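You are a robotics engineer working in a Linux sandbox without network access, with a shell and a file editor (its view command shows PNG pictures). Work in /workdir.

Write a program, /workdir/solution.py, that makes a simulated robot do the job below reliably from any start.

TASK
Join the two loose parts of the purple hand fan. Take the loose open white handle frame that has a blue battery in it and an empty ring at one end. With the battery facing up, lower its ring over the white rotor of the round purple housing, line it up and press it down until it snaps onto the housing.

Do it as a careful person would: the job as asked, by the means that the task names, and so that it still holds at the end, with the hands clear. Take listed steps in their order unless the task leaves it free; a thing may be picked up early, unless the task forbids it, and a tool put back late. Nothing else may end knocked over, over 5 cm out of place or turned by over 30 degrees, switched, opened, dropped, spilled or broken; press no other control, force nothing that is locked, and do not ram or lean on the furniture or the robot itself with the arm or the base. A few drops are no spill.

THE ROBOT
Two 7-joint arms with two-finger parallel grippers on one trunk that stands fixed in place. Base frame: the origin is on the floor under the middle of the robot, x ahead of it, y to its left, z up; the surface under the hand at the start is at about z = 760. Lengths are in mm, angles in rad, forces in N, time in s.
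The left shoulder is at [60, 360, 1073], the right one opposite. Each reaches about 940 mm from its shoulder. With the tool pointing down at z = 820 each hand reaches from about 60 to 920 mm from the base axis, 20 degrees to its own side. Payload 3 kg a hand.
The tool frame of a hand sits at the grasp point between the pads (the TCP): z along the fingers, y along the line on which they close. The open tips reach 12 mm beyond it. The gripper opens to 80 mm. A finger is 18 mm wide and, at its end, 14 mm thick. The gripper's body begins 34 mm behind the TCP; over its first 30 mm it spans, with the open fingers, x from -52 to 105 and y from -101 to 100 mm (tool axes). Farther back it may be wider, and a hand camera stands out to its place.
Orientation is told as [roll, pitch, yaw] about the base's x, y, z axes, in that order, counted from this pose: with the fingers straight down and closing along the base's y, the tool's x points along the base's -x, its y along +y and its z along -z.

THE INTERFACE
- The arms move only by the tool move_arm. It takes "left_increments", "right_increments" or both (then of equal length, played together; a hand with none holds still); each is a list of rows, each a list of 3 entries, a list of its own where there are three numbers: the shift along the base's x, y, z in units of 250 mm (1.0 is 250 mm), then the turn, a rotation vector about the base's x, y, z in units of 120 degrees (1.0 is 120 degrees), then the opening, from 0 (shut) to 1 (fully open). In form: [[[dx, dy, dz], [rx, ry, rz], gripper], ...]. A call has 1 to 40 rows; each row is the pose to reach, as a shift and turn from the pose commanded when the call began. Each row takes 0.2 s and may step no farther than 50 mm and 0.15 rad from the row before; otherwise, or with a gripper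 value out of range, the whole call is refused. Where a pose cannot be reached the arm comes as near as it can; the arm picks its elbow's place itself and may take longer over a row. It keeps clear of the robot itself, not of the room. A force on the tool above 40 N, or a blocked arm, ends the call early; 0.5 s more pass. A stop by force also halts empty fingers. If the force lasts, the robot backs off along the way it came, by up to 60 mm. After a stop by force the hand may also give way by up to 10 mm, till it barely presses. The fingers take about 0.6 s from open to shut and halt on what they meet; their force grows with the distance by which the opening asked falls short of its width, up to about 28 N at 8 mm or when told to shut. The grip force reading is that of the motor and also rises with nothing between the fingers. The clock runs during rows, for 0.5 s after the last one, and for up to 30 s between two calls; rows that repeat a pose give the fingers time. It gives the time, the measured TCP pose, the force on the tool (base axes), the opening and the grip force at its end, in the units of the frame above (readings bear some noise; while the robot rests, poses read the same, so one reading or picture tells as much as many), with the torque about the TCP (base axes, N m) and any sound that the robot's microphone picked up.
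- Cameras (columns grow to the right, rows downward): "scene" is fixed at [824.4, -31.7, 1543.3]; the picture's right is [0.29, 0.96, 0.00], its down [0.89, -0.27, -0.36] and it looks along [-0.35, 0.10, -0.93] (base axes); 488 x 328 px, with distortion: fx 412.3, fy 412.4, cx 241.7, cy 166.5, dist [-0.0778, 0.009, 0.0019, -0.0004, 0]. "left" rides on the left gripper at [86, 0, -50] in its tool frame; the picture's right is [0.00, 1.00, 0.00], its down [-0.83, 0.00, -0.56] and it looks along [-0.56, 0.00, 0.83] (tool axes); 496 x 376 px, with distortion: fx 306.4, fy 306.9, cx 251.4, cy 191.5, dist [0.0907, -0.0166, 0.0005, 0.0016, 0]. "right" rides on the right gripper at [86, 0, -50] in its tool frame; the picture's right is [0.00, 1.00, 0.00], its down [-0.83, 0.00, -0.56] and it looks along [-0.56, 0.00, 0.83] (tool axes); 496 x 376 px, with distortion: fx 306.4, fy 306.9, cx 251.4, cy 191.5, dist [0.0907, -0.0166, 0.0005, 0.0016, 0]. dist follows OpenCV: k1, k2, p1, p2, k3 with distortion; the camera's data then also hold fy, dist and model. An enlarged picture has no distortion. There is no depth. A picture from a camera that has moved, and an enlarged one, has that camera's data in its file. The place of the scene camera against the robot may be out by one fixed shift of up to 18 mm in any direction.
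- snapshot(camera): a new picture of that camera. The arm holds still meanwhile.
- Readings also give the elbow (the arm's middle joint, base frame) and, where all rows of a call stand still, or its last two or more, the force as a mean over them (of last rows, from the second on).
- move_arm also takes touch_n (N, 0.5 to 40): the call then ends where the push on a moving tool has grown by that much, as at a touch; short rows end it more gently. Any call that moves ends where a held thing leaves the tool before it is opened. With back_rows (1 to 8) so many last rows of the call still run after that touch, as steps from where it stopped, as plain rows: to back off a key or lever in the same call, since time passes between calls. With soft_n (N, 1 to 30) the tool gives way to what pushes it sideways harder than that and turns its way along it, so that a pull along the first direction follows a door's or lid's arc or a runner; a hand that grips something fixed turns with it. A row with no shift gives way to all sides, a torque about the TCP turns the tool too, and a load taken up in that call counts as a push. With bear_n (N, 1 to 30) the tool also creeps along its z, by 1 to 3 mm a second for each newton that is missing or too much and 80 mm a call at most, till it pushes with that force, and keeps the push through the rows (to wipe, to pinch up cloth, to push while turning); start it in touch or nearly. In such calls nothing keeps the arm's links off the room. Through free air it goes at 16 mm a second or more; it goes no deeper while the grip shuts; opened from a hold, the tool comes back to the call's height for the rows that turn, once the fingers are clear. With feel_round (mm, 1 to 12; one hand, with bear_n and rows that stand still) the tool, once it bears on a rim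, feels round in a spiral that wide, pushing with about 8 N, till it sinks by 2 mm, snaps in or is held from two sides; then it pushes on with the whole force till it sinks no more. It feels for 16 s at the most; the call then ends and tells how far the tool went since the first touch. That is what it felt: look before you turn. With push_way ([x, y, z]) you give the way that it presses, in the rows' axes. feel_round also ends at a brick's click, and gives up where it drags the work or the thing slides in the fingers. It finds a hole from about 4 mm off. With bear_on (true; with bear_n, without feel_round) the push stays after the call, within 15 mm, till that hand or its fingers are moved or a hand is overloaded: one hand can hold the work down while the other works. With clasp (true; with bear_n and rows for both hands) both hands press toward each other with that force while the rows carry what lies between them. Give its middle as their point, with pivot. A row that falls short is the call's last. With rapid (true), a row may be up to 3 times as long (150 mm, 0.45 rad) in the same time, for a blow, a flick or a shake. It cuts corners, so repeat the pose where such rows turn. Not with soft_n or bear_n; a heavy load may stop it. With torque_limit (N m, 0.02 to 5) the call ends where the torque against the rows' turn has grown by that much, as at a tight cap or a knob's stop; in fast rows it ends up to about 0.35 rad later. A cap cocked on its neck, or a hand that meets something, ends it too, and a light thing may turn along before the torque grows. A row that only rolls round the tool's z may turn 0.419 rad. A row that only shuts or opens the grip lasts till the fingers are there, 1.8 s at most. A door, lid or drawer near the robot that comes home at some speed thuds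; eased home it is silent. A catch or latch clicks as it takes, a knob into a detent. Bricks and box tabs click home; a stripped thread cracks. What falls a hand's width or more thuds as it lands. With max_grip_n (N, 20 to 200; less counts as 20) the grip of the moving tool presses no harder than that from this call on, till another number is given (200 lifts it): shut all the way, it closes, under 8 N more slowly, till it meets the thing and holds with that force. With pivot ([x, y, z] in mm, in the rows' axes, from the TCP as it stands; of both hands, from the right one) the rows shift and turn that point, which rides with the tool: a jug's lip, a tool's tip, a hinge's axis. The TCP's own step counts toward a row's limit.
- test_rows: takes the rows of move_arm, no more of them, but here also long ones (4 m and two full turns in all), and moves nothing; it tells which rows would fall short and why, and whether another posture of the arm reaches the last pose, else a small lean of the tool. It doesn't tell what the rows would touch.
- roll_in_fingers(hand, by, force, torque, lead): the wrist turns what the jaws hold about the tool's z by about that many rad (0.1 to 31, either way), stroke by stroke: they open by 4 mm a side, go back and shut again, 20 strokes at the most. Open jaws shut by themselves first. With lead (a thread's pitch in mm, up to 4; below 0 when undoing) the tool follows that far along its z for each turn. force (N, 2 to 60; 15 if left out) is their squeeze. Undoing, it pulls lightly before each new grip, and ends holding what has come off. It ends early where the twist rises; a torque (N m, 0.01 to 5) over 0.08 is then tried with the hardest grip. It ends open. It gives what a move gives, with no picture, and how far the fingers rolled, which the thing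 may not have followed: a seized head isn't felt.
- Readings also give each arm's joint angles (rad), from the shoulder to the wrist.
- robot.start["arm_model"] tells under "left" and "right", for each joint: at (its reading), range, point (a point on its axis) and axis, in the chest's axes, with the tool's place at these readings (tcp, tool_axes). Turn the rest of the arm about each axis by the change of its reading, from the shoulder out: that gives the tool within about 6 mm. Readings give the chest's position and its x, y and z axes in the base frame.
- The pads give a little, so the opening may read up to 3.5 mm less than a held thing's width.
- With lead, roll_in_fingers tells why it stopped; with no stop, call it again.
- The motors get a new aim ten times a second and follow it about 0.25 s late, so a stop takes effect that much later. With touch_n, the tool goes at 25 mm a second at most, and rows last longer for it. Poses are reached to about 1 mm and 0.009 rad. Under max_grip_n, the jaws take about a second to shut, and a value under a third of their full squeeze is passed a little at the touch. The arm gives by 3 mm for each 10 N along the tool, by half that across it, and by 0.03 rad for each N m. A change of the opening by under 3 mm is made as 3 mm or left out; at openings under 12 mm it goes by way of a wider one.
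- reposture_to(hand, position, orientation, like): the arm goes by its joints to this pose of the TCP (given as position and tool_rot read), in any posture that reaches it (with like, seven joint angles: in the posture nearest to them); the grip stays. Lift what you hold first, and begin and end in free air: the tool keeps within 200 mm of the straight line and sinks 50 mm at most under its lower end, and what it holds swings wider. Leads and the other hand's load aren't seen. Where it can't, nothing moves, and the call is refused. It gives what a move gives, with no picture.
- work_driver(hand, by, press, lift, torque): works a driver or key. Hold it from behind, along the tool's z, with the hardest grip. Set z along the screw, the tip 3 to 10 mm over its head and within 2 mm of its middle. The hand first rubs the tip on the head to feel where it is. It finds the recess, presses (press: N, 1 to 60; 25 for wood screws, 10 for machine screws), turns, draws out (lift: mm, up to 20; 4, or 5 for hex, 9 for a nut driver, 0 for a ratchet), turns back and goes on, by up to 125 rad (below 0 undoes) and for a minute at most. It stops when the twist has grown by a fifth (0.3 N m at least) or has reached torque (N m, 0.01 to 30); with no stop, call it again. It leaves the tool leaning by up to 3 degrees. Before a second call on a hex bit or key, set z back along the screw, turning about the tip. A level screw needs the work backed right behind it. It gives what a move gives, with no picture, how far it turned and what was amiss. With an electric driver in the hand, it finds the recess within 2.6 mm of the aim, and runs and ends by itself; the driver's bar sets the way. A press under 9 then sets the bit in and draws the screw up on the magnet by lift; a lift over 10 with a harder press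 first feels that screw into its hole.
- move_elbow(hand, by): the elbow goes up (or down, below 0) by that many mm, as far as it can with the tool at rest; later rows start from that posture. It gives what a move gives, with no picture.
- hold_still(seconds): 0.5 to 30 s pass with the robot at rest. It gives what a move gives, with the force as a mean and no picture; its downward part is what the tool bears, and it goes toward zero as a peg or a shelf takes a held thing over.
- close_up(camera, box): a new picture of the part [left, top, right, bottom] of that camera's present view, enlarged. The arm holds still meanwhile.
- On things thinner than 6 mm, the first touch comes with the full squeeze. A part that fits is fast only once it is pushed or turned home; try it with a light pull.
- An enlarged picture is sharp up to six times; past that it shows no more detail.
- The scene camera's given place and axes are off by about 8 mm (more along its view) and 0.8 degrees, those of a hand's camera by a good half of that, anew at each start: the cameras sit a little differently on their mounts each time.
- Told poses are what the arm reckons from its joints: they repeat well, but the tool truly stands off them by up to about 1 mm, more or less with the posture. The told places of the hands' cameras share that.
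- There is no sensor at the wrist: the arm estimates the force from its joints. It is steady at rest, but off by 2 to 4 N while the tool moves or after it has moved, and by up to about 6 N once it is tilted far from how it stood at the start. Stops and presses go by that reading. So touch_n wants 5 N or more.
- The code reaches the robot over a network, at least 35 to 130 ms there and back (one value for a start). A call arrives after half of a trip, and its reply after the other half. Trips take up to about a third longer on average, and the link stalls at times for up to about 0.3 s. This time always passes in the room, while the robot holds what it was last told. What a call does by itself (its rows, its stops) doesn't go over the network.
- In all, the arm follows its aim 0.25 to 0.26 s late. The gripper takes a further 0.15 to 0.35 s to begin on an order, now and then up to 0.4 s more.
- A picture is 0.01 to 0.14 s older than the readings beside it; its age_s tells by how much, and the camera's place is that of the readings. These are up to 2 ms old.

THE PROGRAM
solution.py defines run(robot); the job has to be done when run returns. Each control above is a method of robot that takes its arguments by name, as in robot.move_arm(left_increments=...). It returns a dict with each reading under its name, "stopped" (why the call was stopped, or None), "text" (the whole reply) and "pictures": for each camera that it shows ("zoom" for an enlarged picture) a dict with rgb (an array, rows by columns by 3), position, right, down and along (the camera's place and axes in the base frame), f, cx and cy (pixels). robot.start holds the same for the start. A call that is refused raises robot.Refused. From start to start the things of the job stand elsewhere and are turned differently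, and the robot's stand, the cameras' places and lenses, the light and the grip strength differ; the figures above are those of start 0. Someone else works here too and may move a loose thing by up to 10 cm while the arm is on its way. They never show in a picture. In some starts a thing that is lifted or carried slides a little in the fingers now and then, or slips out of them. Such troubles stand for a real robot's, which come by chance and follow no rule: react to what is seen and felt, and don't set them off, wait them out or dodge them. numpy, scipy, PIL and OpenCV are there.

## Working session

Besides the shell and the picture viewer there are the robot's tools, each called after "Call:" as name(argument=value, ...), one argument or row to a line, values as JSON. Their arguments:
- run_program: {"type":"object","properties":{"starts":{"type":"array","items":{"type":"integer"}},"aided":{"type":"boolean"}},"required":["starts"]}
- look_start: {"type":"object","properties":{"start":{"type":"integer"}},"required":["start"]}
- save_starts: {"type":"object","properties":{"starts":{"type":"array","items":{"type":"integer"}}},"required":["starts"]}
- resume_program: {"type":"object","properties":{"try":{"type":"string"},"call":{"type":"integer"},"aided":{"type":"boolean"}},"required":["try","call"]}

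Start 0 reads:
time: 0.0
left_position: [515.0, 170.1, 1059.3]
left_tool_rot: [0.0, 0.0, 0.0]
left_ft_force: [0.0, 0.0, 0.0]
left_moment: [0.0, 0.0, 0.0]
left_finger_gap: 79.9
left_grasp_force: 0.0
left_joint angles: [0.302, -0.148, 0.091, 2.272, 0.016, 1.018, 0.384]
left_elbow: [91.0, 343.2, 1398.1]
right_position: [592.7, -246.3, 1032.8]
right_tool_rot: [0.0, 0.0, 0.0]
right_ft_force: [0.0, 0.0, 0.0]
right_moment: [0.0, 0.0, 0.0]
right_finger_gap: 79.9
right_grasp_force: 0.1
right_joint angles: [0.129, 0.031, 0.082, 2.133, -0.003, 0.977, 0.213]
right_elbow: [150.0, -341.2, 1386.1]
chest position: [-0.0, 0.0, 1072.8]
chest axes: [[1.0, 0.0002, 0.0], [-0.0002, 1.0, 0.0], [0.0, 0.0, 1.0]]
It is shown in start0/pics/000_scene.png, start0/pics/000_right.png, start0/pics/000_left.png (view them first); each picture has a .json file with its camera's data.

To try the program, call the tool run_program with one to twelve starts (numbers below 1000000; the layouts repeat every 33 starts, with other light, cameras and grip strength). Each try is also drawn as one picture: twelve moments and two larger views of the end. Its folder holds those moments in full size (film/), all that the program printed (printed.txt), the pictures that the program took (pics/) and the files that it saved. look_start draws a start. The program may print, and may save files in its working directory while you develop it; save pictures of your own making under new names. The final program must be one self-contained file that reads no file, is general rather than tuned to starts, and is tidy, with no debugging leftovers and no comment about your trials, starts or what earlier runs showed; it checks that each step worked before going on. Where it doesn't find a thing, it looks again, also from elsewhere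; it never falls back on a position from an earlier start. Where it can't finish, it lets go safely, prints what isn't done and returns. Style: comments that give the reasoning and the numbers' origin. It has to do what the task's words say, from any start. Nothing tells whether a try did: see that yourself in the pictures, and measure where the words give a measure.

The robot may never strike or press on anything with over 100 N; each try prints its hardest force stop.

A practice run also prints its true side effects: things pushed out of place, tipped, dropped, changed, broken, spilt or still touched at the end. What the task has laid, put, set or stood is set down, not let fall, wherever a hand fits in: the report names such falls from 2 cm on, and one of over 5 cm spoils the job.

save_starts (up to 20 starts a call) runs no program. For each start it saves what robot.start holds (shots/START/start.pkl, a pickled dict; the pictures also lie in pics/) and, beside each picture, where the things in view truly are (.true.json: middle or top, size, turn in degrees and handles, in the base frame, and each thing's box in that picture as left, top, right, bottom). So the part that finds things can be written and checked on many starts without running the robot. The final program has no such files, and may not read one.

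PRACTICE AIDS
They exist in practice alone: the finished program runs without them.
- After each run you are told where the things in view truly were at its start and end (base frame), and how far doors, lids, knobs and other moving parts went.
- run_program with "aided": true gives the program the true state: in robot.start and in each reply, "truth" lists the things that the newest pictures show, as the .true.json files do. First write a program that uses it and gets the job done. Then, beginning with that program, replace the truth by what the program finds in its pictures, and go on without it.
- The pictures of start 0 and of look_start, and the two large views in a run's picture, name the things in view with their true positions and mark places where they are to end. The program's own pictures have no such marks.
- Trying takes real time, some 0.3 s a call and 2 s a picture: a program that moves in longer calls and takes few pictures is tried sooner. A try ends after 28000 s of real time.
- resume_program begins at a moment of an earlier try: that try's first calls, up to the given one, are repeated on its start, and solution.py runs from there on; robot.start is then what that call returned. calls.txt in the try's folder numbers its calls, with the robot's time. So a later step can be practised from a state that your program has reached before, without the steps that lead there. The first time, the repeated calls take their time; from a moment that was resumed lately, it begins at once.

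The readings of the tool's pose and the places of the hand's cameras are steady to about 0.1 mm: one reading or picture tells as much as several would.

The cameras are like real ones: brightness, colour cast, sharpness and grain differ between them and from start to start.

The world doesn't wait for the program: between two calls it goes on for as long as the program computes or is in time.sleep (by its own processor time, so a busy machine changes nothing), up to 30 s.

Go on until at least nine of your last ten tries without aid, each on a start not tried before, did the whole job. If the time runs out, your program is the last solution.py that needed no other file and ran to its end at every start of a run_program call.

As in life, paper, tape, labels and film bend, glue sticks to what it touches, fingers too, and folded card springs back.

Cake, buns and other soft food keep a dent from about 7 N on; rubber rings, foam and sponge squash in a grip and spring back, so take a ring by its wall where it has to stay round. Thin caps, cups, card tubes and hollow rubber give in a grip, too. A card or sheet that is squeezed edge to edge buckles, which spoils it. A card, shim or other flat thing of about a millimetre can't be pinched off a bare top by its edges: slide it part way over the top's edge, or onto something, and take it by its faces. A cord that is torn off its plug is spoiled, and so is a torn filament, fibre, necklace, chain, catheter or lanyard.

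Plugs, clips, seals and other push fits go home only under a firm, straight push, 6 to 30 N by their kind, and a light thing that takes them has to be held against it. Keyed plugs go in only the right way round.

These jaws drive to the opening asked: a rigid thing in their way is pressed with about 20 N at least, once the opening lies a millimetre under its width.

```bash
cd /workdir; ls -laR . | head -50; cat start0/pics/*.json; nproc; python3 -c "import cv2, scipy, numpy; print(cv2.__version__, scipy.__version__, numpy.__version__)"; python3 --version; pip list 2>/dev/null
```

```text
.:
total 16
drwxr-xr-x  4 agent agent 4096 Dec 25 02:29 .
drwxr-xr-x 22 root  root  4096 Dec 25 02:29 ..
drwxr-xr-x  2 agent agent 4096 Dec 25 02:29 pics
drwxr-xr-x  3 agent agent 4096 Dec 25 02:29 start0

./pics:
total 8
drwxr-xr-x 2 agent agent 4096 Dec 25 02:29 .
drwxr-xr-x 4 agent agent 4096 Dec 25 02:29 ..

./start0:
total 12
drwxr-xr-x 3 agent agent 4096 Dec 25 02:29 .
drwxr-xr-x 4 agent agent 4096 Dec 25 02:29 ..
drwxr-xr-x 2 agent agent 4096 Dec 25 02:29 pics

./start0/pics:
total 764
drwxr-xr-x 2 agent agent   4096 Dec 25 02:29 .
drwxr-xr-x 3 agent agent   4096 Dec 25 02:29 ..
-rw-r--r-- 1 agent agent    271 Jan  1  1970 000_left.json
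-rw-r--r-- 1 agent agent 255002 Jan  1  1970 000_left.png
-rw-r--r-- 1 agent agent    272 Jan  1  1970 000_right.json
-rw-r--r-- 1 agent agent 272085 Jan  1  1970 000_right.png
-rw-r--r-- 1 agent agent    272 Jan  1  1970 000_scene.json
-rw-r--r-- 1 agent agent 227984 Jan  1  1970 000_scene.png
{"position": [429.5, 170.5, 1109.6], "right": [-0.0004, 1.0, 0.0004], "down": [0.8277, 0.0002, 0.5613], "along": [0.5613, 0.0005, -0.8277], "f": 306.4, "cx": 251.4, "cy": 191.5, "fy": 306.9, "dist": [0.0907, -0.0166, 0.0005, 0.0016, 0], "model": "radial", "age_s": 0.018}{"position": [506.5, -246.1, 1083.7], "right": [-0.0006, 1.0, 0.0004], "down": [0.8276, 0.0003, 0.5613], "along": [0.5613, 0.0007, -0.8276], "f": 306.4, "cx": 251.4, "cy": 191.5, "fy": 306.9, "dist": [0.0907, -0.0166, 0.0005, 0.0016, 0], "model": "radial", "age_s": 0.024}{"position": [824.4, -31.7, 1543.3], "right": [0.2855, 0.9584, 0.0], "down": [0.8925, -0.2659, -0.3643], "along": [-0.3491, 0.104, -0.9313], "f": 412.3, "cx": 241.7, "cy": 166.5, "fy": 412.4, "dist": [-0.0778, 0.009, 0.0019, -0.0004, 0], "model": "radial", "age_s": 0.026}2
4.12.0 1.16.1 2.3.5
Python 3.13.15
```

View /workdir/start0/pics/000_scene.png

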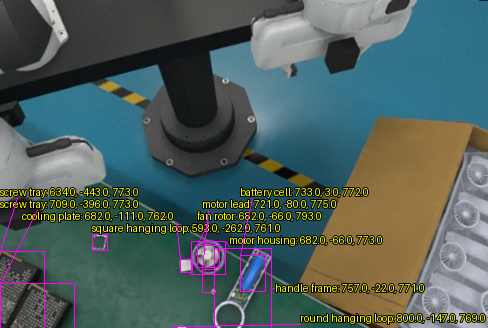

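View /workdir/start0/pics/000_right.png

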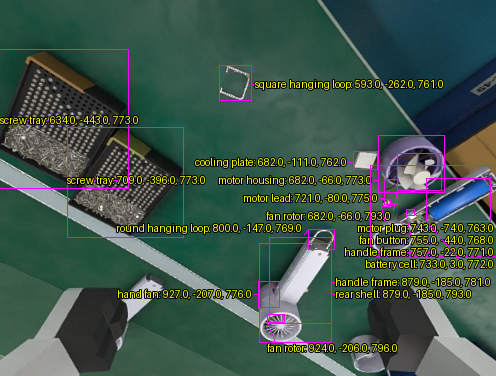

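View /workdir/start0/pics/000_left.png

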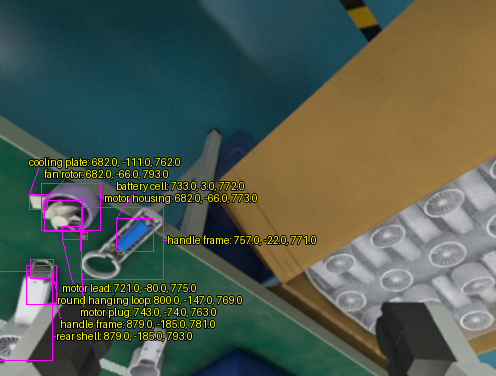

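Call:
save_starts(
  starts=[0,1,2,3,4,5,6,7,8,9,10,11,12,13,14,15,16,17,18,19],
)

```text
shots/0: start.pkl, pics/000_scene.true.json, pics/000_right.true.json, pics/000_left.true.json
shots/1: start.pkl, pics/000_scene.true.json, pics/000_right.true.json, pics/000_left.true.json
shots/2: start.pkl, pics/000_scene.true.json, pics/000_right.true.json, pics/000_left.true.json
shots/3: start.pkl, pics/000_scene.true.json, pics/000_right.true.json, pics/000_left.true.json
shots/4: start.pkl, pics/000_scene.true.json, pics/000_right.true.json, pics/000_left.true.json
shots/5: start.pkl, pics/000_scene.true.json, pics/000_right.true.json, pics/000_left.true.json
shots/6: start.pkl, pics/000_scene.true.json, pics/000_right.true.json, pics/000_left.true.json
shots/7: start.pkl, pics/000_scene.true.json, pics/000_right.true.json, pics/000_left.true.json
shots/8: start.pkl, pics/000_scene.true.json, pics/000_right.true.json, pics/000_left.true.json
shots/9: start.pkl, pics/000_scene.true.json, pics/000_right.true.json, pics/000_left.true.json
shots/10: start.pkl, pics/000_scene.true.json, pics/000_right.true.json, pics/000_left.true.json
shots/11: start.pkl, pics/000_scene.true.json, pics/000_right.true.json, pics/000_left.true.json
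shots/12: start.pkl, pics/000_scene.true.json, pics/000_right.true.json, pics/000_left.true.json
shots/13: start.pkl, pics/000_scene.true.json, pics/000_right.true.json, pics/000_left.true.json
shots/14: start.pkl, pics/000_scene.true.json, pics/000_right.true.json, pics/000_left.true.json
shots/15: start.pkl, pics/000_scene.true.json, pics/000_right.true.json, pics/000_left.true.json
shots/16: start.pkl, pics/000_scene.true.json, pics/000_right.true.json, pics/000_left.true.json
shots/17: start.pkl, pics/000_scene.true.json, pics/000_right.true.json, pics/000_left.true.json
shots/18: start.pkl, pics/000_scene.true.json, pics/000_right.true.json, pics/000_left.true.json
shots/19: start.pkl, pics/000_scene.true.json, pics/000_right.true.json, pics/000_left.true.json
```

Call:
look_start(
  start=1,
)

```text
time: 0.0
left_position: [649.7, 133.1, 1044.6]
left_tool_rot: [0.0, 0.0, 0.0]
left_ft_force: [0.0, 0.0, 0.0]
left_moment: [0.0, 0.0, 0.0]
left_finger_gap: 80.2
left_grasp_force: 0.0
left_joint angles: [0.278, 0.276, 0.099, 1.773, -0.03, 1.094, 0.387]
left_elbow: [217.2, 306.9, 1354.9]
right_position: [561.7, -377.1, 969.0]
right_tool_rot: [0.0, 0.0, 0.0]
right_ft_force: [0.0, 0.0, 0.0]
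right_moment: [0.0, 0.0, 0.0]
right_finger_gap: 80.2
right_grasp_force: 0.1
right_joint angles: [-0.035, 0.003, 0.002, 2.351, 0.0, 0.785, -0.035]
right_elbow: [143.9, -362.9, 1389.1]
chest position: [-0.0, -0.0, 1073.1]
chest axes: [[1.0, 0.0, 0.0], [0.0, 1.0, 0.0], [0.0, 0.0, 1.0]]
pictures: runs/002_start1/pics/000_scene.png, runs/002_start1/pics/000_right.png, runs/002_start1/pics/000_left.png
```

```bash
cd /workdir; ls shots/0 shots/0/pics; cat shots/0/pics/000_right.true.json; echo; python3 -c "
import pickle
d=pickle.load(open('shots/0/start.pkl','rb'))
for k,v in d.items():
    if k=='pictures':
        for c,p in v.items(): print(c,{kk:(vv if kk!='rgb' else vv.shape) for kk,vv in p.items()})
    else: print(k,':',v)
"
```

```text
shots/0:
pics
start.pkl

shots/0/pics:
000_left.json
000_left.png
000_left.true.json
000_right.json
000_right.png
000_right.true.json
000_scene.json
000_scene.png
000_scene.true.json
{"time_s": 0.0, "things": [{"name": "motor housing", "centre": [682.0, -66.0, 773.0], "size": [59.0, 59.0, 26.0], "yaw": 59.0, "tilt": 0, "foot_top_z": [760.0, 786.0], "box": [378, 135, 444, 192]}, {"name": "square hanging loop", "centre": [593.0, -262.0, 761.0], "size": [31.0, 28.0, 4.0], "yaw": 159.0, "tilt": 0, "foot_top_z": [759.0, 764.0], "box": [219, 65, 251, 100]}, {"name": "fan rotor", "centre": [682.0, -66.0, 793.0], "moves": "turns", "axis": [0.0, 0.0, 1.0], "pivot": [682.0, -66.0, 790.0], "now": 0.0, "shut_open": [0.0, 360.0], "box": [397, 153, 441, 190]}, {"name": "cooling plate", "centre": [682.0, -111.0, 762.0], "size": [20.0, 20.0, 4.0], "yaw": -7.0, "tilt": 0, "foot_top_z": [760.0, 764.0], "box": [353, 151, 377, 169]}, {"name": "screw tray", "centre": [709.0, -396.0, 773.0], "size": [82.0, 114.0, 27.0], "yaw": -131.0, "tilt": 0, "foot_top_z":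 [760.0, 787.0], "box": [67, 127, 183, 237]}, {"name": "motor lead", "centre": [721.0, -80.0, 775.0], "corners": [[743.0, -74.0, 766.0], [743.0, -74.0, 766.0], [701.0, -77.0, 776.0], [701.0, -77.0, 776.0]], "top_z": 782.0, "box": [384, 179, 397, 204]}, {"name": "screw tray", "centre": [634.0, -443.0, 773.0], "size": [82.0, 114.0, 27.0], "yaw": -129.0, "tilt": 0, "foot_top_z": [760.0, 787.0], "box": [-8, 49, 128, 188]}, {"name": "round hanging loop", "centre": [800.0, -147.0, 769.0], "size": [31.0, 33.0, 4.0], "yaw": -115.0, "tilt": 7, "foot_top_z": [765.0, 774.0], "box": [308, 229, 334, 249]}, {"name": "motor plug", "centre": [743.0, -74.0, 763.0], "size": [6.0, 8.0, 6.0], "yaw": 47.0, "tilt": 0, "foot_top_z": [760.0, 766.0], "box": [381, 199, 390, 206]}, {"name": "fan button", "centre": [755.0, -44.0, 768.0], "handles": [[754.0, -45.0, 768.0]], "moves": "slides", "axis": [0.71, 0.71, 0.0], "now": -0.0, "shut_open": [0.0, 1.0], "box": [406, 209, 414, 215]}, {"name": "handle frame", "centre": [879.0, -185.0, 781.0], "size": [54.0, 157.0, 21.0], "yaw": -115.0, "tilt": 7, "foot_top_z": [760.0, 801.0], "box": [269, 237, 331, 323]}, {"name": "rear shell", "centre": [879.0, -185.0, 793.0], "size": [62.0, 160.0, 48.0], "yaw": -115.0, "tilt": 7, "foot_top_z": [759.0, 827.0], "box": [259, 243, 331, 342]}, {"name": "handle frame", "centre": [757.0, -22.0, 771.0], "size": [54.0, 157.0, 21.0], "yaw": -135.0, "tilt": 0, "foot_top_z": [760.0, 781.0], "box": [370, 165, 503, 256]}, {"name": "battery cell", "centre": [733.0, 3.0, 772.0], "size": [18.0, 65.0, 18.0], "yaw": -135.0, "tilt": 0, "foot_top_z": [763.0, 781.0], "box": [426, 178, 490, 221]}, {"name": "fan rotor", "centre": [924.0, -206.0, 796.0], "moves": "turns", "axis": [-0.12, 0.05, 0.99], "pivot": [925.0, -206.0, 793.0], "now":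 -0.0, "shut_open": [0.0, 360.0], "box": [267, 314, 284, 322]}, {"name": "hand fan", "centre": [927.0, -207.0, 776.0], "size": [59.0, 59.0, 26.0], "yaw": -115.0, "tilt": 7, "foot_top_z": [760.0, 793.0], "box": [258, 281, 279, 307]}]}
stopped : None
text : time: 0.0
left_position: [515.0, 170.1, 1059.3]
left_tool_rot: [0.0, 0.0, 0.0]
left_ft_force: [0.0, 0.0, 0.0]
left_moment: [0.0, 0.0, 0.0]
left_finger_gap: 79.9
left_grasp_force: 0.0
left_joint angles: [0.302, -0.148, 0.091, 2.272, 0.016, 1.018, 0.384]
left_elbow: [91.0, 343.2, 1398.1]
right_position: [592.7, -246.3, 1032.8]
right_tool_rot: [0.0, 0.0, 0.0]
right_ft_force: [0.0, 0.0, 0.0]
right_moment: [0.0, 0.0, 0.0]
right_finger_gap: 79.9
right_grasp_force: 0.1
right_joint angles: [0.129, 0.031, 0.082, 2.133, -0.003, 0.977, 0.213]
right_elbow: [150.0, -341.2, 1386.1]
chest position: [-0.0, 0.0, 1072.8]
chest axes: [[1.0, 0.0002, 0.0], [-0.0002, 1.0, 0.0], [0.0, 0.0, 1.0]]
time : 0.0
left_position : [515.0, 170.1, 1059.3]
left_tool_rot : [0.0, 0.0, 0.0]
left_ft_force : [0.0, 0.0, 0.0]
left_moment : [0.0, 0.0, 0.0]
left_finger_gap : 79.9
left_grasp_force : 0.0
left_joint angles : [0.302, -0.148, 0.091, 2.272, 0.016, 1.018, 0.384]
left_elbow : [91.0, 343.2, 1398.1]
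right_position : [592.7, -246.3, 1032.8]
right_tool_rot : [0.0, 0.0, 0.0]
right_ft_force : [0.0, 0.0, 0.0]
right_moment : [0.0, 0.0, 0.0]
right_finger_gap : 79.9
right_grasp_force : 0.1
right_joint angles : [0.129, 0.031, 0.082, 2.133, -0.003, 0.977, 0.213]
right_elbow : [150.0, -341.2, 1386.1]
chest position : [-0.0, 0.0, 1072.8]
chest axes : [[1.0, 0.0002, 0.0], [-0.0002, 1.0, 0.0], [0.0, 0.0, 1.0]]
scene {'position': array([ 824.4,  -31.7, 1543.3]), 'right': array([0.2855, 0.9584, 0.    ]), 'down': array([ 0.8925, -0.2659, -0.3643]), 'along': array([-0.3491,  0.104 , -0.9313]), 'f': 412.3, 'cx': 241.7, 'cy': 166.5, 'fy': 412.4, 'dist': array([-0.0778,  0.009 ,  0.0019, -0.0004,  0.    ]), 'model': 'radial', 'age_s': 0.026, 'rgb': (328, 488, 3)}
right {'position': array([ 506.5, -246.1, 1083.7]), 'right': array([-6.e-04,  1.e+00,  4.e-04]), 'down': array([8.276e-01, 3.000e-04, 5.613e-01]), 'along': array([ 5.613e-01,  7.000e-04, -8.276e-01]), 'f': 306.4, 'cx': 251.4, 'cy': 191.5, 'fy': 306.9, 'dist': array([ 0.0907, -0.0166,  0.0005,  0.0016,  0.    ]), 'model': 'radial', 'age_s': 0.024, 'rgb': (376, 496, 3)}
left {'position': array([ 429.5,  170.5, 1109.6]), 'right': array([-4.e-04,  1.e+00,  4.e-04]), 'down': array([8.277e-01, 2.000e-04, 5.613e-01]), 'along': array([ 5.613e-01,  5.000e-04, -8.277e-01]), 'f': 306.4, 'cx': 251.4, 'cy': 191.5, 'fy': 306.9, 'dist': array([ 0.0907, -0.0166,  0.0005,  0.0016,  0.    ]), 'model': 'radial', 'age_s': 0.018, 'rgb': (376, 496, 3)}
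arm_model : {'left': {'at': [0.30194, -0.1487, 0.09076, 2.27172, 0.01588, 1.0184, 0.38362], 'range': [[-2.86234, 2.86234], [-1.72788, 1.72788], [-2.86234, 2.86234], [0.10472, 3.03687], [-2.86234, 2.86234], [-0.57596, 3.12414], [-3.64774, 2.07694]], 'point': [[60.0, 360.0, 0.0], [60.0, 360.0, 0.0], [15.3, 373.9, 312.5], [90.7, 342.6, 324.7], [433.4, 202.9, 193.3], [433.4, 202.9, 193.3], [515.0, 170.0, 86.2]], 'axis': [[0.0, 0.0, -1.0], [0.2974, 0.9548, 0.0], [0.1414, -0.044, -0.989], [0.3817, 0.9242, 0.0134], [-0.7893, 0.3184, 0.5251], [0.3741, 0.9274, -0.0001], [0.0003, -0.0001, 1.0]], 'slides': [False, False, False, False, False, False, False], 'tcp': [515.0, 170.0, -13.8], 'tool_axes': [[-1.0, -0.0003, 0.0003], [-0.0003, 1.0, 0.0001], [-0.0003, 0.0001, -1.0]]}, 'right': {'at': [0.12828, 0.03089, 0.08255, 2.13349, -0.00314, 0.97773, 0.21241], 'range': [[-2.86234, 2.86234], [-1.72788, 1.72788], [-2.86234, 2.86234], [0.10472, 3.03687], [-2.86234, 2.86234], [-0.57596, 3.12414], [-3.64774, 2.07694]], 'point': [[60.0, -360.0, 0.0], [60.0, -360.0, 0.0], [69.7, -358.8, 315.8], [150.3, -341.5, 313.3], [506.6, -264.8, 166.9], [506.6, -264.8, 166.9], [592.6, -246.3, 59.9]], 'axis': [[0.0, 0.0, 1.0], [-0.1279, 0.9918, 0.0], [0.0307, 0.004, 0.9995], [-0.2093, 0.9779, 0.0026], [0.8103, 0.1749, -0.5593], [-0.211, 0.9775, 0.0], [-0.0004, -0.0001, -1.0]], 'slides': [False, False, False, False, False, False, False], 'tcp': [592.6, -246.3, -40.1], 'tool_axes': [[-1.0, -0.0002, 0.0004], [-0.0002, 1.0, -0.0001], [-0.0004, -0.0001, -1.0]]}}
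```

Call:
save_starts(
  starts=[20,21,22,23,24,25,26,27,28,29,30,31,32],
)

```text
shots/20: start.pkl, pics/000_scene.true.json, pics/000_right.true.json, pics/000_left.true.json
shots/21: start.pkl, pics/000_scene.true.json, pics/000_right.true.json, pics/000_left.true.json
shots/22: start.pkl, pics/000_scene.true.json, pics/000_right.true.json, pics/000_left.true.json
shots/23: start.pkl, pics/000_scene.true.json, pics/000_right.true.json, pics/000_left.true.json
shots/24: start.pkl, pics/000_scene.true.json, pics/000_right.true.json, pics/000_left.true.json
shots/25: start.pkl, pics/000_scene.true.json, pics/000_right.true.json, pics/000_left.true.json
shots/26: start.pkl, pics/000_scene.true.json, pics/000_right.true.json, pics/000_left.true.json
shots/27: start.pkl, pics/000_scene.true.json, pics/000_right.true.json, pics/000_left.true.json
shots/28: start.pkl, pics/000_scene.true.json, pics/000_right.true.json, pics/000_left.true.json
shots/29: start.pkl, pics/000_scene.true.json, pics/000_right.true.json, pics/000_left.true.json
shots/30: start.pkl, pics/000_scene.true.json, pics/000_right.true.json, pics/000_left.true.json
shots/31: start.pkl, pics/000_scene.true.json, pics/000_right.true.json, pics/000_left.true.json
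shots/32: start.pkl, pics/000_scene.true.json, pics/000_right.true.json, pics/000_left.true.json
```

```bash
cd /workdir; mkdir -p dev; cat > dev/summ.py <<'E'
import json,pickle,numpy as np
from PIL import Image, ImageDraw
for s in range(33):
    d=pickle.load(open(f'shots/{s}/start.pkl','rb'))
    th={}
    seen={}
    for c in ['scene','left','right']:
        for t in json.load(open(f'shots/{s}/pics/000_{c}.true.json'))['things']:
            th[(t['name'],tuple(t['centre']))]=t
            seen.setdefault((t['name'],tuple(t['centre'])),[]).append(c[0])
    print('---',s,d['left_position'],d['right_position'], d['pictures']['scene']['position'], d['pictures']['scene']['along'])
    for k,t in th.items():
        if t['name'] in('motor housing','handle frame','battery cell','motor plug'):
            print('   ',t['name'],t['centre'],t.get('yaw'),t.get('tilt'),t.get('foot_top_z'),t.get('size'),seen[k])
for part,(a,b) in enumerate([(0,9),(9,18),(18,27),(27,33)]):
    im=Image.new('RGB',(488*3,328*3))
    for i,s in enumerate(range(a,b)):
        d=pickle.load(open(f'shots/{s}/start.pkl','rb'))
        p=Image.fromarray(d['pictures']['scene']['rgb']); ImageDraw.Draw(p).text((5,5),str(s),fill=(255,255,0))
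        im.paste(p,((i%3)*488,(i//3)*328))
    im.save(f'dev/scene{part}.png')
E
python3 dev/summ.py
```

```text
--- 0 [515.0, 170.1, 1059.3] [592.7, -246.3, 1032.8] [ 824.4  -31.7 1543.3] [-0.3491  0.104  -0.9313]
    motor housing [682.0, -66.0, 773.0] 59.0 0 [760.0, 786.0] [59.0, 59.0, 26.0] ['s', 'l', 'r']
    motor plug [743.0, -74.0, 763.0] 47.0 0 [760.0, 766.0] [6.0, 8.0, 6.0] ['s', 'l', 'r']
    handle frame [879.0, -185.0, 781.0] -115.0 7 [760.0, 801.0] [54.0, 157.0, 21.0] ['s', 'l', 'r']
    handle frame [757.0, -22.0, 771.0] -135.0 0 [760.0, 781.0] [54.0, 157.0, 21.0] ['s', 'l', 'r']
    battery cell [733.0, 3.0, 772.0] -135.0 0 [763.0, 781.0] [18.0, 65.0, 18.0] ['s', 'l', 'r']
--- 1 [649.7, 133.1, 1044.6] [561.7, -377.1, 969.0] [ 723.3 -158.2 1655.6] [-0.0478  0.091  -0.9947]
    motor housing [829.0, -251.0, 773.0] 176.0 0 [760.0, 786.0] [59.0, 59.0, 26.0] ['s', 'l', 'r']
--- 2 [601.8, 120.2, 992.6] [499.0, -409.8, 1025.2] [ 806.6 -218.9 1612.4] [-0.3498  0.1001 -0.9315]
    motor housing [595.0, -324.0, 773.0] 68.0 0 [760.0, 786.0] [59.0, 59.0, 26.0] ['s', 'l', 'r']
    battery cell [768.0, 38.0, 772.0] -135.0 0 [763.0, 781.0] [18.0, 65.0, 18.0] ['s', 'l', 'r']
    handle frame [793.0, 14.0, 771.0] -135.0 0 [760.0, 781.0] [54.0, 157.0, 21.0] ['s', 'l', 'r']
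    motor plug [656.0, -322.0, 763.0] 56.0 0 [760.0, 766.0] [6.0, 8.0, 6.0] ['s', 'l', 'r']
--- 3 [556.3, 220.1, 1050.5] [524.5, -271.3, 991.9] [ 436.9  -76.2 1630. ] [ 0.3715  0.0454 -0.9273]
    motor housing [780.0, -91.0, 773.0] 135.0 0 [760.0, 786.0] [59.0, 59.0, 26.0] ['s', 'l', 'r']
--- 4 [518.4, 255.1, 1031.4] [566.5, -279.9, 967.5] [ 512.7   22.7 1633.2] [ 0.2038 -0.0681 -0.9766]
    motor housing [735.0, -70.0, 773.0] -91.0 0 [760.0, 786.0] [59.0, 59.0, 26.0] ['s', 'l', 'r']
--- 5 [499.8, 178.6, 973.5] [580.6, -324.0, 1045.7] [ 618.4 -160.3 1643.5] [ 0.0211  0.1211 -0.9924]
    motor housing [690.0, -170.0, 773.0] 32.0 0 [760.0, 786.0] [59.0, 59.0, 26.0] ['s', 'l', 'r']
--- 6 [574.9, 151.0, 1005.8] [478.9, -218.1, 1005.3] [ 433.1 -151.2 1571.3] [ 0.3115  0.1828 -0.9325]
    motor housing [723.0, -104.0, 773.0] 73.0 0 [760.0, 786.0] [59.0, 59.0, 26.0] ['s', 'l', 'r']
    battery cell [733.0, 3.0, 772.0] -135.0 0 [763.0, 781.0] [18.0, 65.0, 18.0] ['s', 'l', 'r']
    handle frame [757.0, -22.0, 771.0] -135.0 0 [760.0, 781.0] [54.0, 157.0, 21.0] ['s', 'l', 'r']
    motor plug [784.0, -96.0, 763.0] 61.0 0 [760.0, 766.0] [6.0, 8.0, 6.0] ['s', 'l', 'r']
--- 7 [591.6, 166.4, 994.5] [584.8, -310.0, 983.1] [ 415.   -80.5 1607.9] [ 0.226   0.0201 -0.9739]
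    motor housing [572.0, -194.0, 773.0] -41.0 0 [760.0, 786.0] [59.0, 59.0, 26.0] ['s', 'l', 'r']
    motor plug [554.0, -253.0, 763.0] -53.0 0 [760.0, 766.0] [6.0, 8.0, 6.0] ['s', 'l', 'r']
--- 8 [478.8, 78.6, 1020.9] [319.5, -690.0, 1028.3] [ 714.5 -288.9 1779.1] [-0.1418 -0.0202 -0.9897]
    motor housing [844.0, -276.0, 773.0] -110.0 0 [760.0, 786.0] [59.0, 59.0, 26.0] ['s', 'l', 'r']
    handle frame [299.0, -615.0, 781.0] -131.0 7 [760.0, 801.0] [54.0, 157.0, 21.0] ['s', 'l', 'r']
    handle frame [226.0, -674.0, 781.0] -138.0 7 [760.0, 801.0] [54.0, 157.0, 21.0] ['s', 'l', 'r']
    handle frame [152.0, -748.0, 781.0] -133.0 7 [760.0, 801.0] [54.0, 157.0, 21.0] ['s', 'l', 'r']
    battery cell [126.0, -724.0, 777.0] -133.0 7 [764.0, 790.0] [18.0, 65.0, 18.0] ['s', 'l', 'r']
--- 9 [608.6, 212.5, 963.4] [536.3, -384.8, 1055.9] [ 576.  -162.3 1676.9] [ 0.093   0.0999 -0.9906]
    motor housing [752.0, -226.0, 773.0] -175.0 0 [760.0, 786.0] [59.0, 59.0, 26.0] ['s', 'l', 'r']
    battery cell [733.0, 3.0, 772.0] -135.0 0 [763.0, 781.0] [18.0, 65.0, 18.0] ['s', 'l', 'r']
--- 10 [612.1, 141.4, 992.0] [500.8, -281.5, 1000.5] [ 522.8 -106.9 1610.6] [ 0.1274  0.0864 -0.9881]
    motor housing [650.0, -162.0, 773.0] -43.0 0 [760.0, 786.0] [59.0, 59.0, 26.0] ['s', 'l', 'r']
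    motor plug [628.0, -220.0, 763.0] -57.0 2 [760.0, 766.0] [6.0, 8.0, 6.0] ['s', 'l', 'r']
    battery cell [768.0, 38.0, 772.0] -135.0 0 [763.0, 781.0] [18.0, 65.0, 18.0] ['s', 'l', 'r']
--- 11 [566.4, 40.8, 991.9] [540.6, -436.5, 1069.9] [ 820.8 -135.8 1640.1] [-0.2239 -0.1201 -0.9672]
    motor housing [646.0, -333.0, 773.0] 130.0 0 [760.0, 786.0] [59.0, 59.0, 26.0] ['s', 'l', 'r']
    battery cell [803.0, 3.0, 772.0] -135.0 0 [763.0, 781.0] [18.0, 65.0, 18.0] ['s', 'l', 'r']
    handle frame [828.0, -22.0, 771.0] -135.0 0 [760.0, 781.0] [54.0, 157.0, 21.0] ['s', 'l', 'r']
    motor plug [677.0, -284.0, 764.0] 102.0 49 [759.0, 769.0] [6.0, 8.0, 6.0] ['s', 'l', 'r']
--- 12 [630.2, 178.1, 1042.0] [490.4, -293.9, 1002.8] [ 949.6 -139.9 1640. ] [-0.2789  0.1248 -0.9522]
    motor housing [894.0, -229.0, 773.0] -85.0 0 [760.0, 786.0] [59.0, 59.0, 26.0] ['s', 'l', 'r']
    battery cell [803.0, 74.0, 772.0] -135.0 0 [763.0, 781.0] [18.0, 65.0, 18.0] ['s', 'l', 'r']
    handle frame [828.0, 49.0, 771.0] -135.0 0 [760.0, 781.0] [54.0, 157.0, 21.0] ['s', 'l', 'r']
    handle frame [334.0, -580.0, 781.0] -131.0 7 [760.0, 801.0] [54.0, 157.0, 21.0] ['s', 'l', 'r']
    motor plug [840.0, -258.0, 763.0] -97.0 0 [760.0, 766.0] [6.0, 8.0, 6.0] ['s', 'l', 'r']
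--- 13 [673.8, 127.1, 963.2] [314.1, -694.8, 1005.3] [ 690.8 -314.  1796. ] [-0.1525  0.0449 -0.9873]
    motor housing [846.0, -306.0, 773.0] 34.0 0 [760.0, 786.0] [59.0, 59.0, 26.0] ['s', 'l', 'r']
    battery cell [768.0, 38.0, 772.0] -135.0 0 [763.0, 781.0] [18.0, 65.0, 18.0] ['s', 'l', 'r']
    handle frame [299.0, -615.0, 781.0] -131.0 7 [760.0, 801.0] [54.0, 157.0, 21.0] ['s', 'l', 'r']
    handle frame [793.0, 14.0, 771.0] -135.0 0 [760.0, 781.0] [54.0, 157.0, 21.0] ['s', 'l', 'r']
    handle frame [226.0, -674.0, 781.0] -138.0 7 [760.0, 801.0] [54.0, 157.0, 21.0] ['s', 'l', 'r']
--- 14 [654.7, 175.8, 1063.1] [467.4, -259.2, 984.0] [ 409.9  -46.5 1650.2] [ 0.4169 -0.0571 -0.9071]
    motor housing [853.0, -266.0, 773.0] -25.0 0 [760.0, 786.0] [59.0, 59.0, 26.0] ['s', 'l', 'r']
--- 15 [593.1, 202.9, 966.7] [482.3, -307.5, 1067.2] [ 768.6  -79.3 1605.9] [-0.2728 -0.0866 -0.9582]
    motor housing [649.0, -97.0, 773.0] 154.0 0 [760.0, 786.0] [59.0, 59.0, 26.0] ['s', 'l', 'r']
    battery cell [733.0, 3.0, 772.0] -135.0 0 [763.0, 781.0] [18.0, 65.0, 18.0] ['s', 'l', 'r']
    handle frame [757.0, -22.0, 771.0] -135.0 0 [760.0, 781.0] [54.0, 157.0, 21.0] ['s', 'l', 'r']
    motor plug [655.0, -47.0, 749.0] 143.0 29 [744.0, 754.0] [6.0, 8.0, 6.0] ['s', 'l', 'r']
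--- 16 [560.5, 240.8, 1064.1] [504.8, -227.3, 1032.5] [ 819.1   -2.6 1663.5] [-0.2194 -0.1147 -0.9689]
    motor housing [832.0, -194.0, 773.0] -54.0 0 [760.0, 786.0] [59.0, 59.0, 26.0] ['s', 'l', 'r']
    motor plug [801.0, -246.0, 763.0] -66.0 0 [760.0, 766.0] [6.0, 8.0, 6.0] ['s', 'l', 'r']
    battery cell [803.0, 74.0, 772.0] -135.0 0 [763.0, 781.0] [18.0, 65.0, 18.0] ['s', 'l', 'r']
    handle frame [828.0, 49.0, 771.0] -135.0 0 [760.0, 781.0] [54.0, 157.0, 21.0] ['s', 'l', 'r']
--- 17 [524.2, 98.5, 1061.8] [530.3, -376.5, 1028.2] [ 829.8 -391.  1610. ] [-0.2249  0.3432 -0.9119]
    motor housing [796.0, -328.0, 773.0] -120.0 0 [760.0, 786.0] [59.0, 59.0, 26.0] ['s', 'l', 'r']
--- 18 [629.1, 230.5, 984.3] [574.8, -260.9, 1053.5] [ 509.3  -43.5 1620.1] [ 0.1801  0.0191 -0.9835]
    motor housing [695.0, -88.0, 773.0] 119.0 0 [760.0, 786.0] [59.0, 59.0, 26.0] ['s', 'l', 'r']
    battery cell [768.0, 38.0, 772.0] -135.0 0 [763.0, 781.0] [18.0, 65.0, 18.0] ['s', 'l', 'r']
    handle frame [793.0, 14.0, 771.0] -135.0 0 [760.0, 781.0] [54.0, 157.0, 21.0] ['s', 'l', 'r']
--- 19 [537.2, 223.8, 1038.7] [662.7, -216.7, 986.4] [ 569.    89.7 1601.8] [ 0.1614 -0.1464 -0.976 ]
    motor housing [747.0, -46.0, 773.0] 169.0 0 [760.0, 786.0] [59.0, 59.0, 26.0] ['s', 'l', 'r']
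    motor plug [734.0, 14.0, 763.0] 157.0 0 [760.0, 766.0] [6.0, 8.0, 6.0] ['s', 'l', 'r']
    handle frame [950.0, -114.0, 781.0] -115.0 7 [760.0, 801.0] [54.0, 157.0, 21.0] ['s', 'l', 'r']
    handle frame [828.0, 49.0, 771.0] -135.0 0 [760.0, 781.0] [54.0, 157.0, 21.0] ['s', 'l', 'r']
    battery cell [803.0, 74.0, 772.0] -135.0 0 [763.0, 781.0] [18.0, 65.0, 18.0] ['s', 'l', 'r']
--- 20 [386.1, 540.2, 1068.5] [485.2, 8.9, 968.5] [ 319.1  223.3 1656.3] [ 0.1738  0.1368 -0.9752]
    motor housing [586.0, 186.0, 773.0] -95.0 0 [760.0, 786.0] [59.0, 59.0, 26.0] ['s', 'l', 'r']
    motor plug [528.0, 167.0, 763.0] -107.0 0 [760.0, 766.0] [6.0, 8.0, 6.0] ['s', 'l', 'r']
    battery cell [466.0, 570.0, 772.0] -90.0 0 [763.0, 781.0] [18.0, 65.0, 18.0] ['s', 'l', 'r']
    handle frame [596.0, -224.0, 781.0] -86.0 7 [760.0, 801.0] [54.0, 157.0, 21.0] ['s', 'l', 'r']
    handle frame [501.0, 570.0, 771.0] -90.0 0 [760.0, 781.0] [54.0, 157.0, 21.0] ['s', 'l', 'r']
--- 21 [530.6, 127.0, 976.8] [479.5, -257.3, 1051.4] [ 789.2   89.  1580. ] [-0.212  -0.3231 -0.9223]
    motor housing [817.0, -214.0, 773.0] -113.0 0 [760.0, 786.0] [59.0, 59.0, 26.0] ['s', 'l', 'r']
    battery cell [768.0, 38.0, 772.0] -135.0 0 [763.0, 781.0] [18.0, 65.0, 18.0] ['s', 'l', 'r']
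    handle frame [793.0, 14.0, 771.0] -135.0 0 [760.0, 781.0] [54.0, 157.0, 21.0] ['s', 'l', 'r']
    motor plug [756.0, -215.0, 763.0] -125.0 0 [760.0, 766.0] [6.0, 8.0, 6.0] ['s', 'l', 'r']
--- 22 [547.7, 155.9, 998.5] [300.2, -704.9, 962.9] [ 682.5  -50.2 1760.2] [-0.1448 -0.2965 -0.944 ]
    motor housing [791.0, -320.0, 773.0] 83.0 0 [760.0, 786.0] [59.0, 59.0, 26.0] ['s', 'l', 'r']
    handle frame [263.0, -650.0, 781.0] -131.0 7 [760.0, 801.0] [54.0, 157.0, 21.0] ['s', 'l', 'r']
    handle frame [190.0, -709.0, 781.0] -138.0 7 [760.0, 801.0] [54.0, 157.0, 21.0] ['s', 'l', 'r']
    handle frame [116.0, -783.0, 781.0] -133.0 7 [760.0, 801.0] [54.0, 157.0, 21.0] ['s', 'l', 'r']
    battery cell [91.0, -760.0, 777.0] -133.0 7 [764.0, 790.0] [18.0, 65.0, 18.0] ['s', 'l', 'r']
--- 23 [507.8, 131.3, 987.3] [598.8, -243.9, 1039.1] [ 620.   -55.6 1588. ] [-0.0189  0.0329 -0.9993]
    motor housing [705.0, -83.0, 773.0] 151.0 0 [760.0, 786.0] [59.0, 59.0, 26.0] ['s', 'l', 'r']
    battery cell [733.0, 3.0, 772.0] -135.0 0 [763.0, 781.0] [18.0, 65.0, 18.0] ['s', 'l', 'r']
    motor plug [711.0, -22.0, 763.0] 139.0 0 [760.0, 766.0] [6.0, 8.0, 6.0] ['s', 'l', 'r']
    handle frame [757.0, -22.0, 771.0] -135.0 0 [760.0, 781.0] [54.0, 157.0, 21.0] ['s', 'l', 'r']
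    handle frame [879.0, -185.0, 781.0] -115.0 7 [760.0, 801.0] [54.0, 157.0, 21.0] ['s', 'l', 'r']
--- 24 [408.0, 50.3, 1051.2] [510.5, -402.8, 981.2] [ 499.5 -224.4 1647.3] [ 0.296   0.1538 -0.9427]
    motor housing [805.0, -283.0, 773.0] -124.0 0 [760.0, 786.0] [59.0, 59.0, 26.0] ['s', 'l', 'r']
--- 25 [479.7, 72.5, 966.8] [548.1, -393.7, 1061.4] [ 831.6  -53.8 1621.8] [-0.2954 -0.177  -0.9388]
    motor housing [844.0, -304.0, 773.0] -38.0 0 [760.0, 786.0] [59.0, 59.0, 26.0] ['s', 'l', 'r']
--- 26 [596.8, 146.4, 1023.2] [581.6, -361.7, 1068.9] [ 903.  -302.8 1604.9] [-0.2625  0.2749 -0.9249]
    motor housing [851.0, -253.0, 773.0] 82.0 0 [760.0, 786.0] [59.0, 59.0, 26.0] ['s', 'l', 'r']
    battery cell [768.0, 38.0, 772.0] -135.0 0 [763.0, 781.0] [18.0, 65.0, 18.0] ['s', 'l', 'r']
--- 27 [543.0, 142.9, 998.8] [574.3, -337.0, 967.2] [ 867.9 -135.9 1578.7] [-0.3472  0.0527 -0.9363]
    motor housing [716.0, -221.0, 773.0] -128.0 0 [760.0, 786.0] [59.0, 59.0, 26.0] ['s', 'l', 'r']
--- 28 [545.0, 135.4, 1071.4] [457.0, -270.8, 1019.2] [ 822.2 -165.5 1591.7] [-0.3017  0.1795 -0.9364]
    motor housing [714.0, -181.0, 773.0] 145.0 0 [760.0, 786.0] [59.0, 59.0, 26.0] ['s', 'l', 'r']
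    motor plug [726.0, -121.0, 763.0] 133.0 0 [760.0, 766.0] [6.0, 8.0, 6.0] ['s', 'l', 'r']
    battery cell [803.0, 3.0, 772.0] -135.0 0 [763.0, 781.0] [18.0, 65.0, 18.0] ['s', 'l', 'r']
    handle frame [828.0, -22.0, 771.0] -135.0 0 [760.0, 781.0] [54.0, 157.0, 21.0] ['s', 'l', 'r']
--- 29 [513.2, 200.5, 1002.5] [467.0, -228.5, 1013.2] [ 732.5  107.3 1567.6] [-0.252  -0.2732 -0.9284]
    motor housing [644.0, -134.0, 773.0] 166.0 0 [760.0, 786.0] [59.0, 59.0, 26.0] ['s', 'l', 'r']
    motor plug [633.0, -74.0, 763.0] 154.0 0 [760.0, 766.0] [6.0, 8.0, 6.0] ['s', 'l', 'r']
    battery cell [733.0, 3.0, 772.0] -135.0 0 [763.0, 781.0] [18.0, 65.0, 18.0] ['s', 'l', 'r']
    handle frame [757.0, -22.0, 771.0] -135.0 0 [760.0, 781.0] [54.0, 157.0, 21.0] ['s', 'l', 'r']
--- 30 [516.1, 161.1, 977.1] [579.4, -243.6, 977.0] [ 562.4 -129.4 1615.8] [ 0.2084  0.1533 -0.9659]
    motor housing [766.0, -110.0, 773.0] -56.0 0 [760.0, 786.0] [59.0, 59.0, 26.0] ['s', 'l', 'r']
    motor plug [733.0, -162.0, 763.0] -69.0 0 [760.0, 766.0] [6.0, 8.0, 6.0] ['s', 'l', 'r']
--- 31 [620.6, 175.3, 1012.8] [482.5, -303.9, 1010.1] [ 588.1 -107.3 1632.8] [-0.0271  0.0783 -0.9966]
    motor housing [580.0, -165.0, 773.0] 59.0 0 [760.0, 786.0] [59.0, 59.0, 26.0] ['s', 'l', 'r']
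    battery cell [768.0, 38.0, 772.0] -135.0 0 [763.0, 781.0] [18.0, 65.0, 18.0] ['s', 'l', 'r']
    motor plug [640.0, -173.0, 763.0] 47.0 0 [760.0, 766.0] [6.0, 8.0, 6.0] ['s', 'l', 'r']
    handle frame [793.0, 14.0, 771.0] -135.0 0 [760.0, 781.0] [54.0, 157.0, 21.0] ['s', 'l', 'r']
--- 32 [391.2, 577.6, 1001.8] [479.5, 71.5, 1030.7] [ 620.6  244.1 1593.7] [-0.3019  0.1217 -0.9455]
    motor housing [494.0, 279.0, 773.0] -18.0 0 [760.0, 786.0] [59.0, 59.0, 26.0] ['s', 'l', 'r']
    battery cell [466.0, 520.0, 772.0] -90.0 0 [763.0, 781.0] [18.0, 65.0, 18.0] ['s', 'l', 'r']
    handle frame [501.0, 520.0, 771.0] -90.0 0 [760.0, 781.0] [54.0, 157.0, 21.0] ['s', 'l', 'r']
    motor plug [500.0, 218.0, 763.0] -30.0 0 [760.0, 766.0] [6.0, 8.0, 6.0] ['s', 'l', 'r']
    handle frame [702.0, 491.0, 781.0] -70.0 7 [760.0, 801.0] [54.0, 157.0, 21.0] ['s', 'l', 'r']
```

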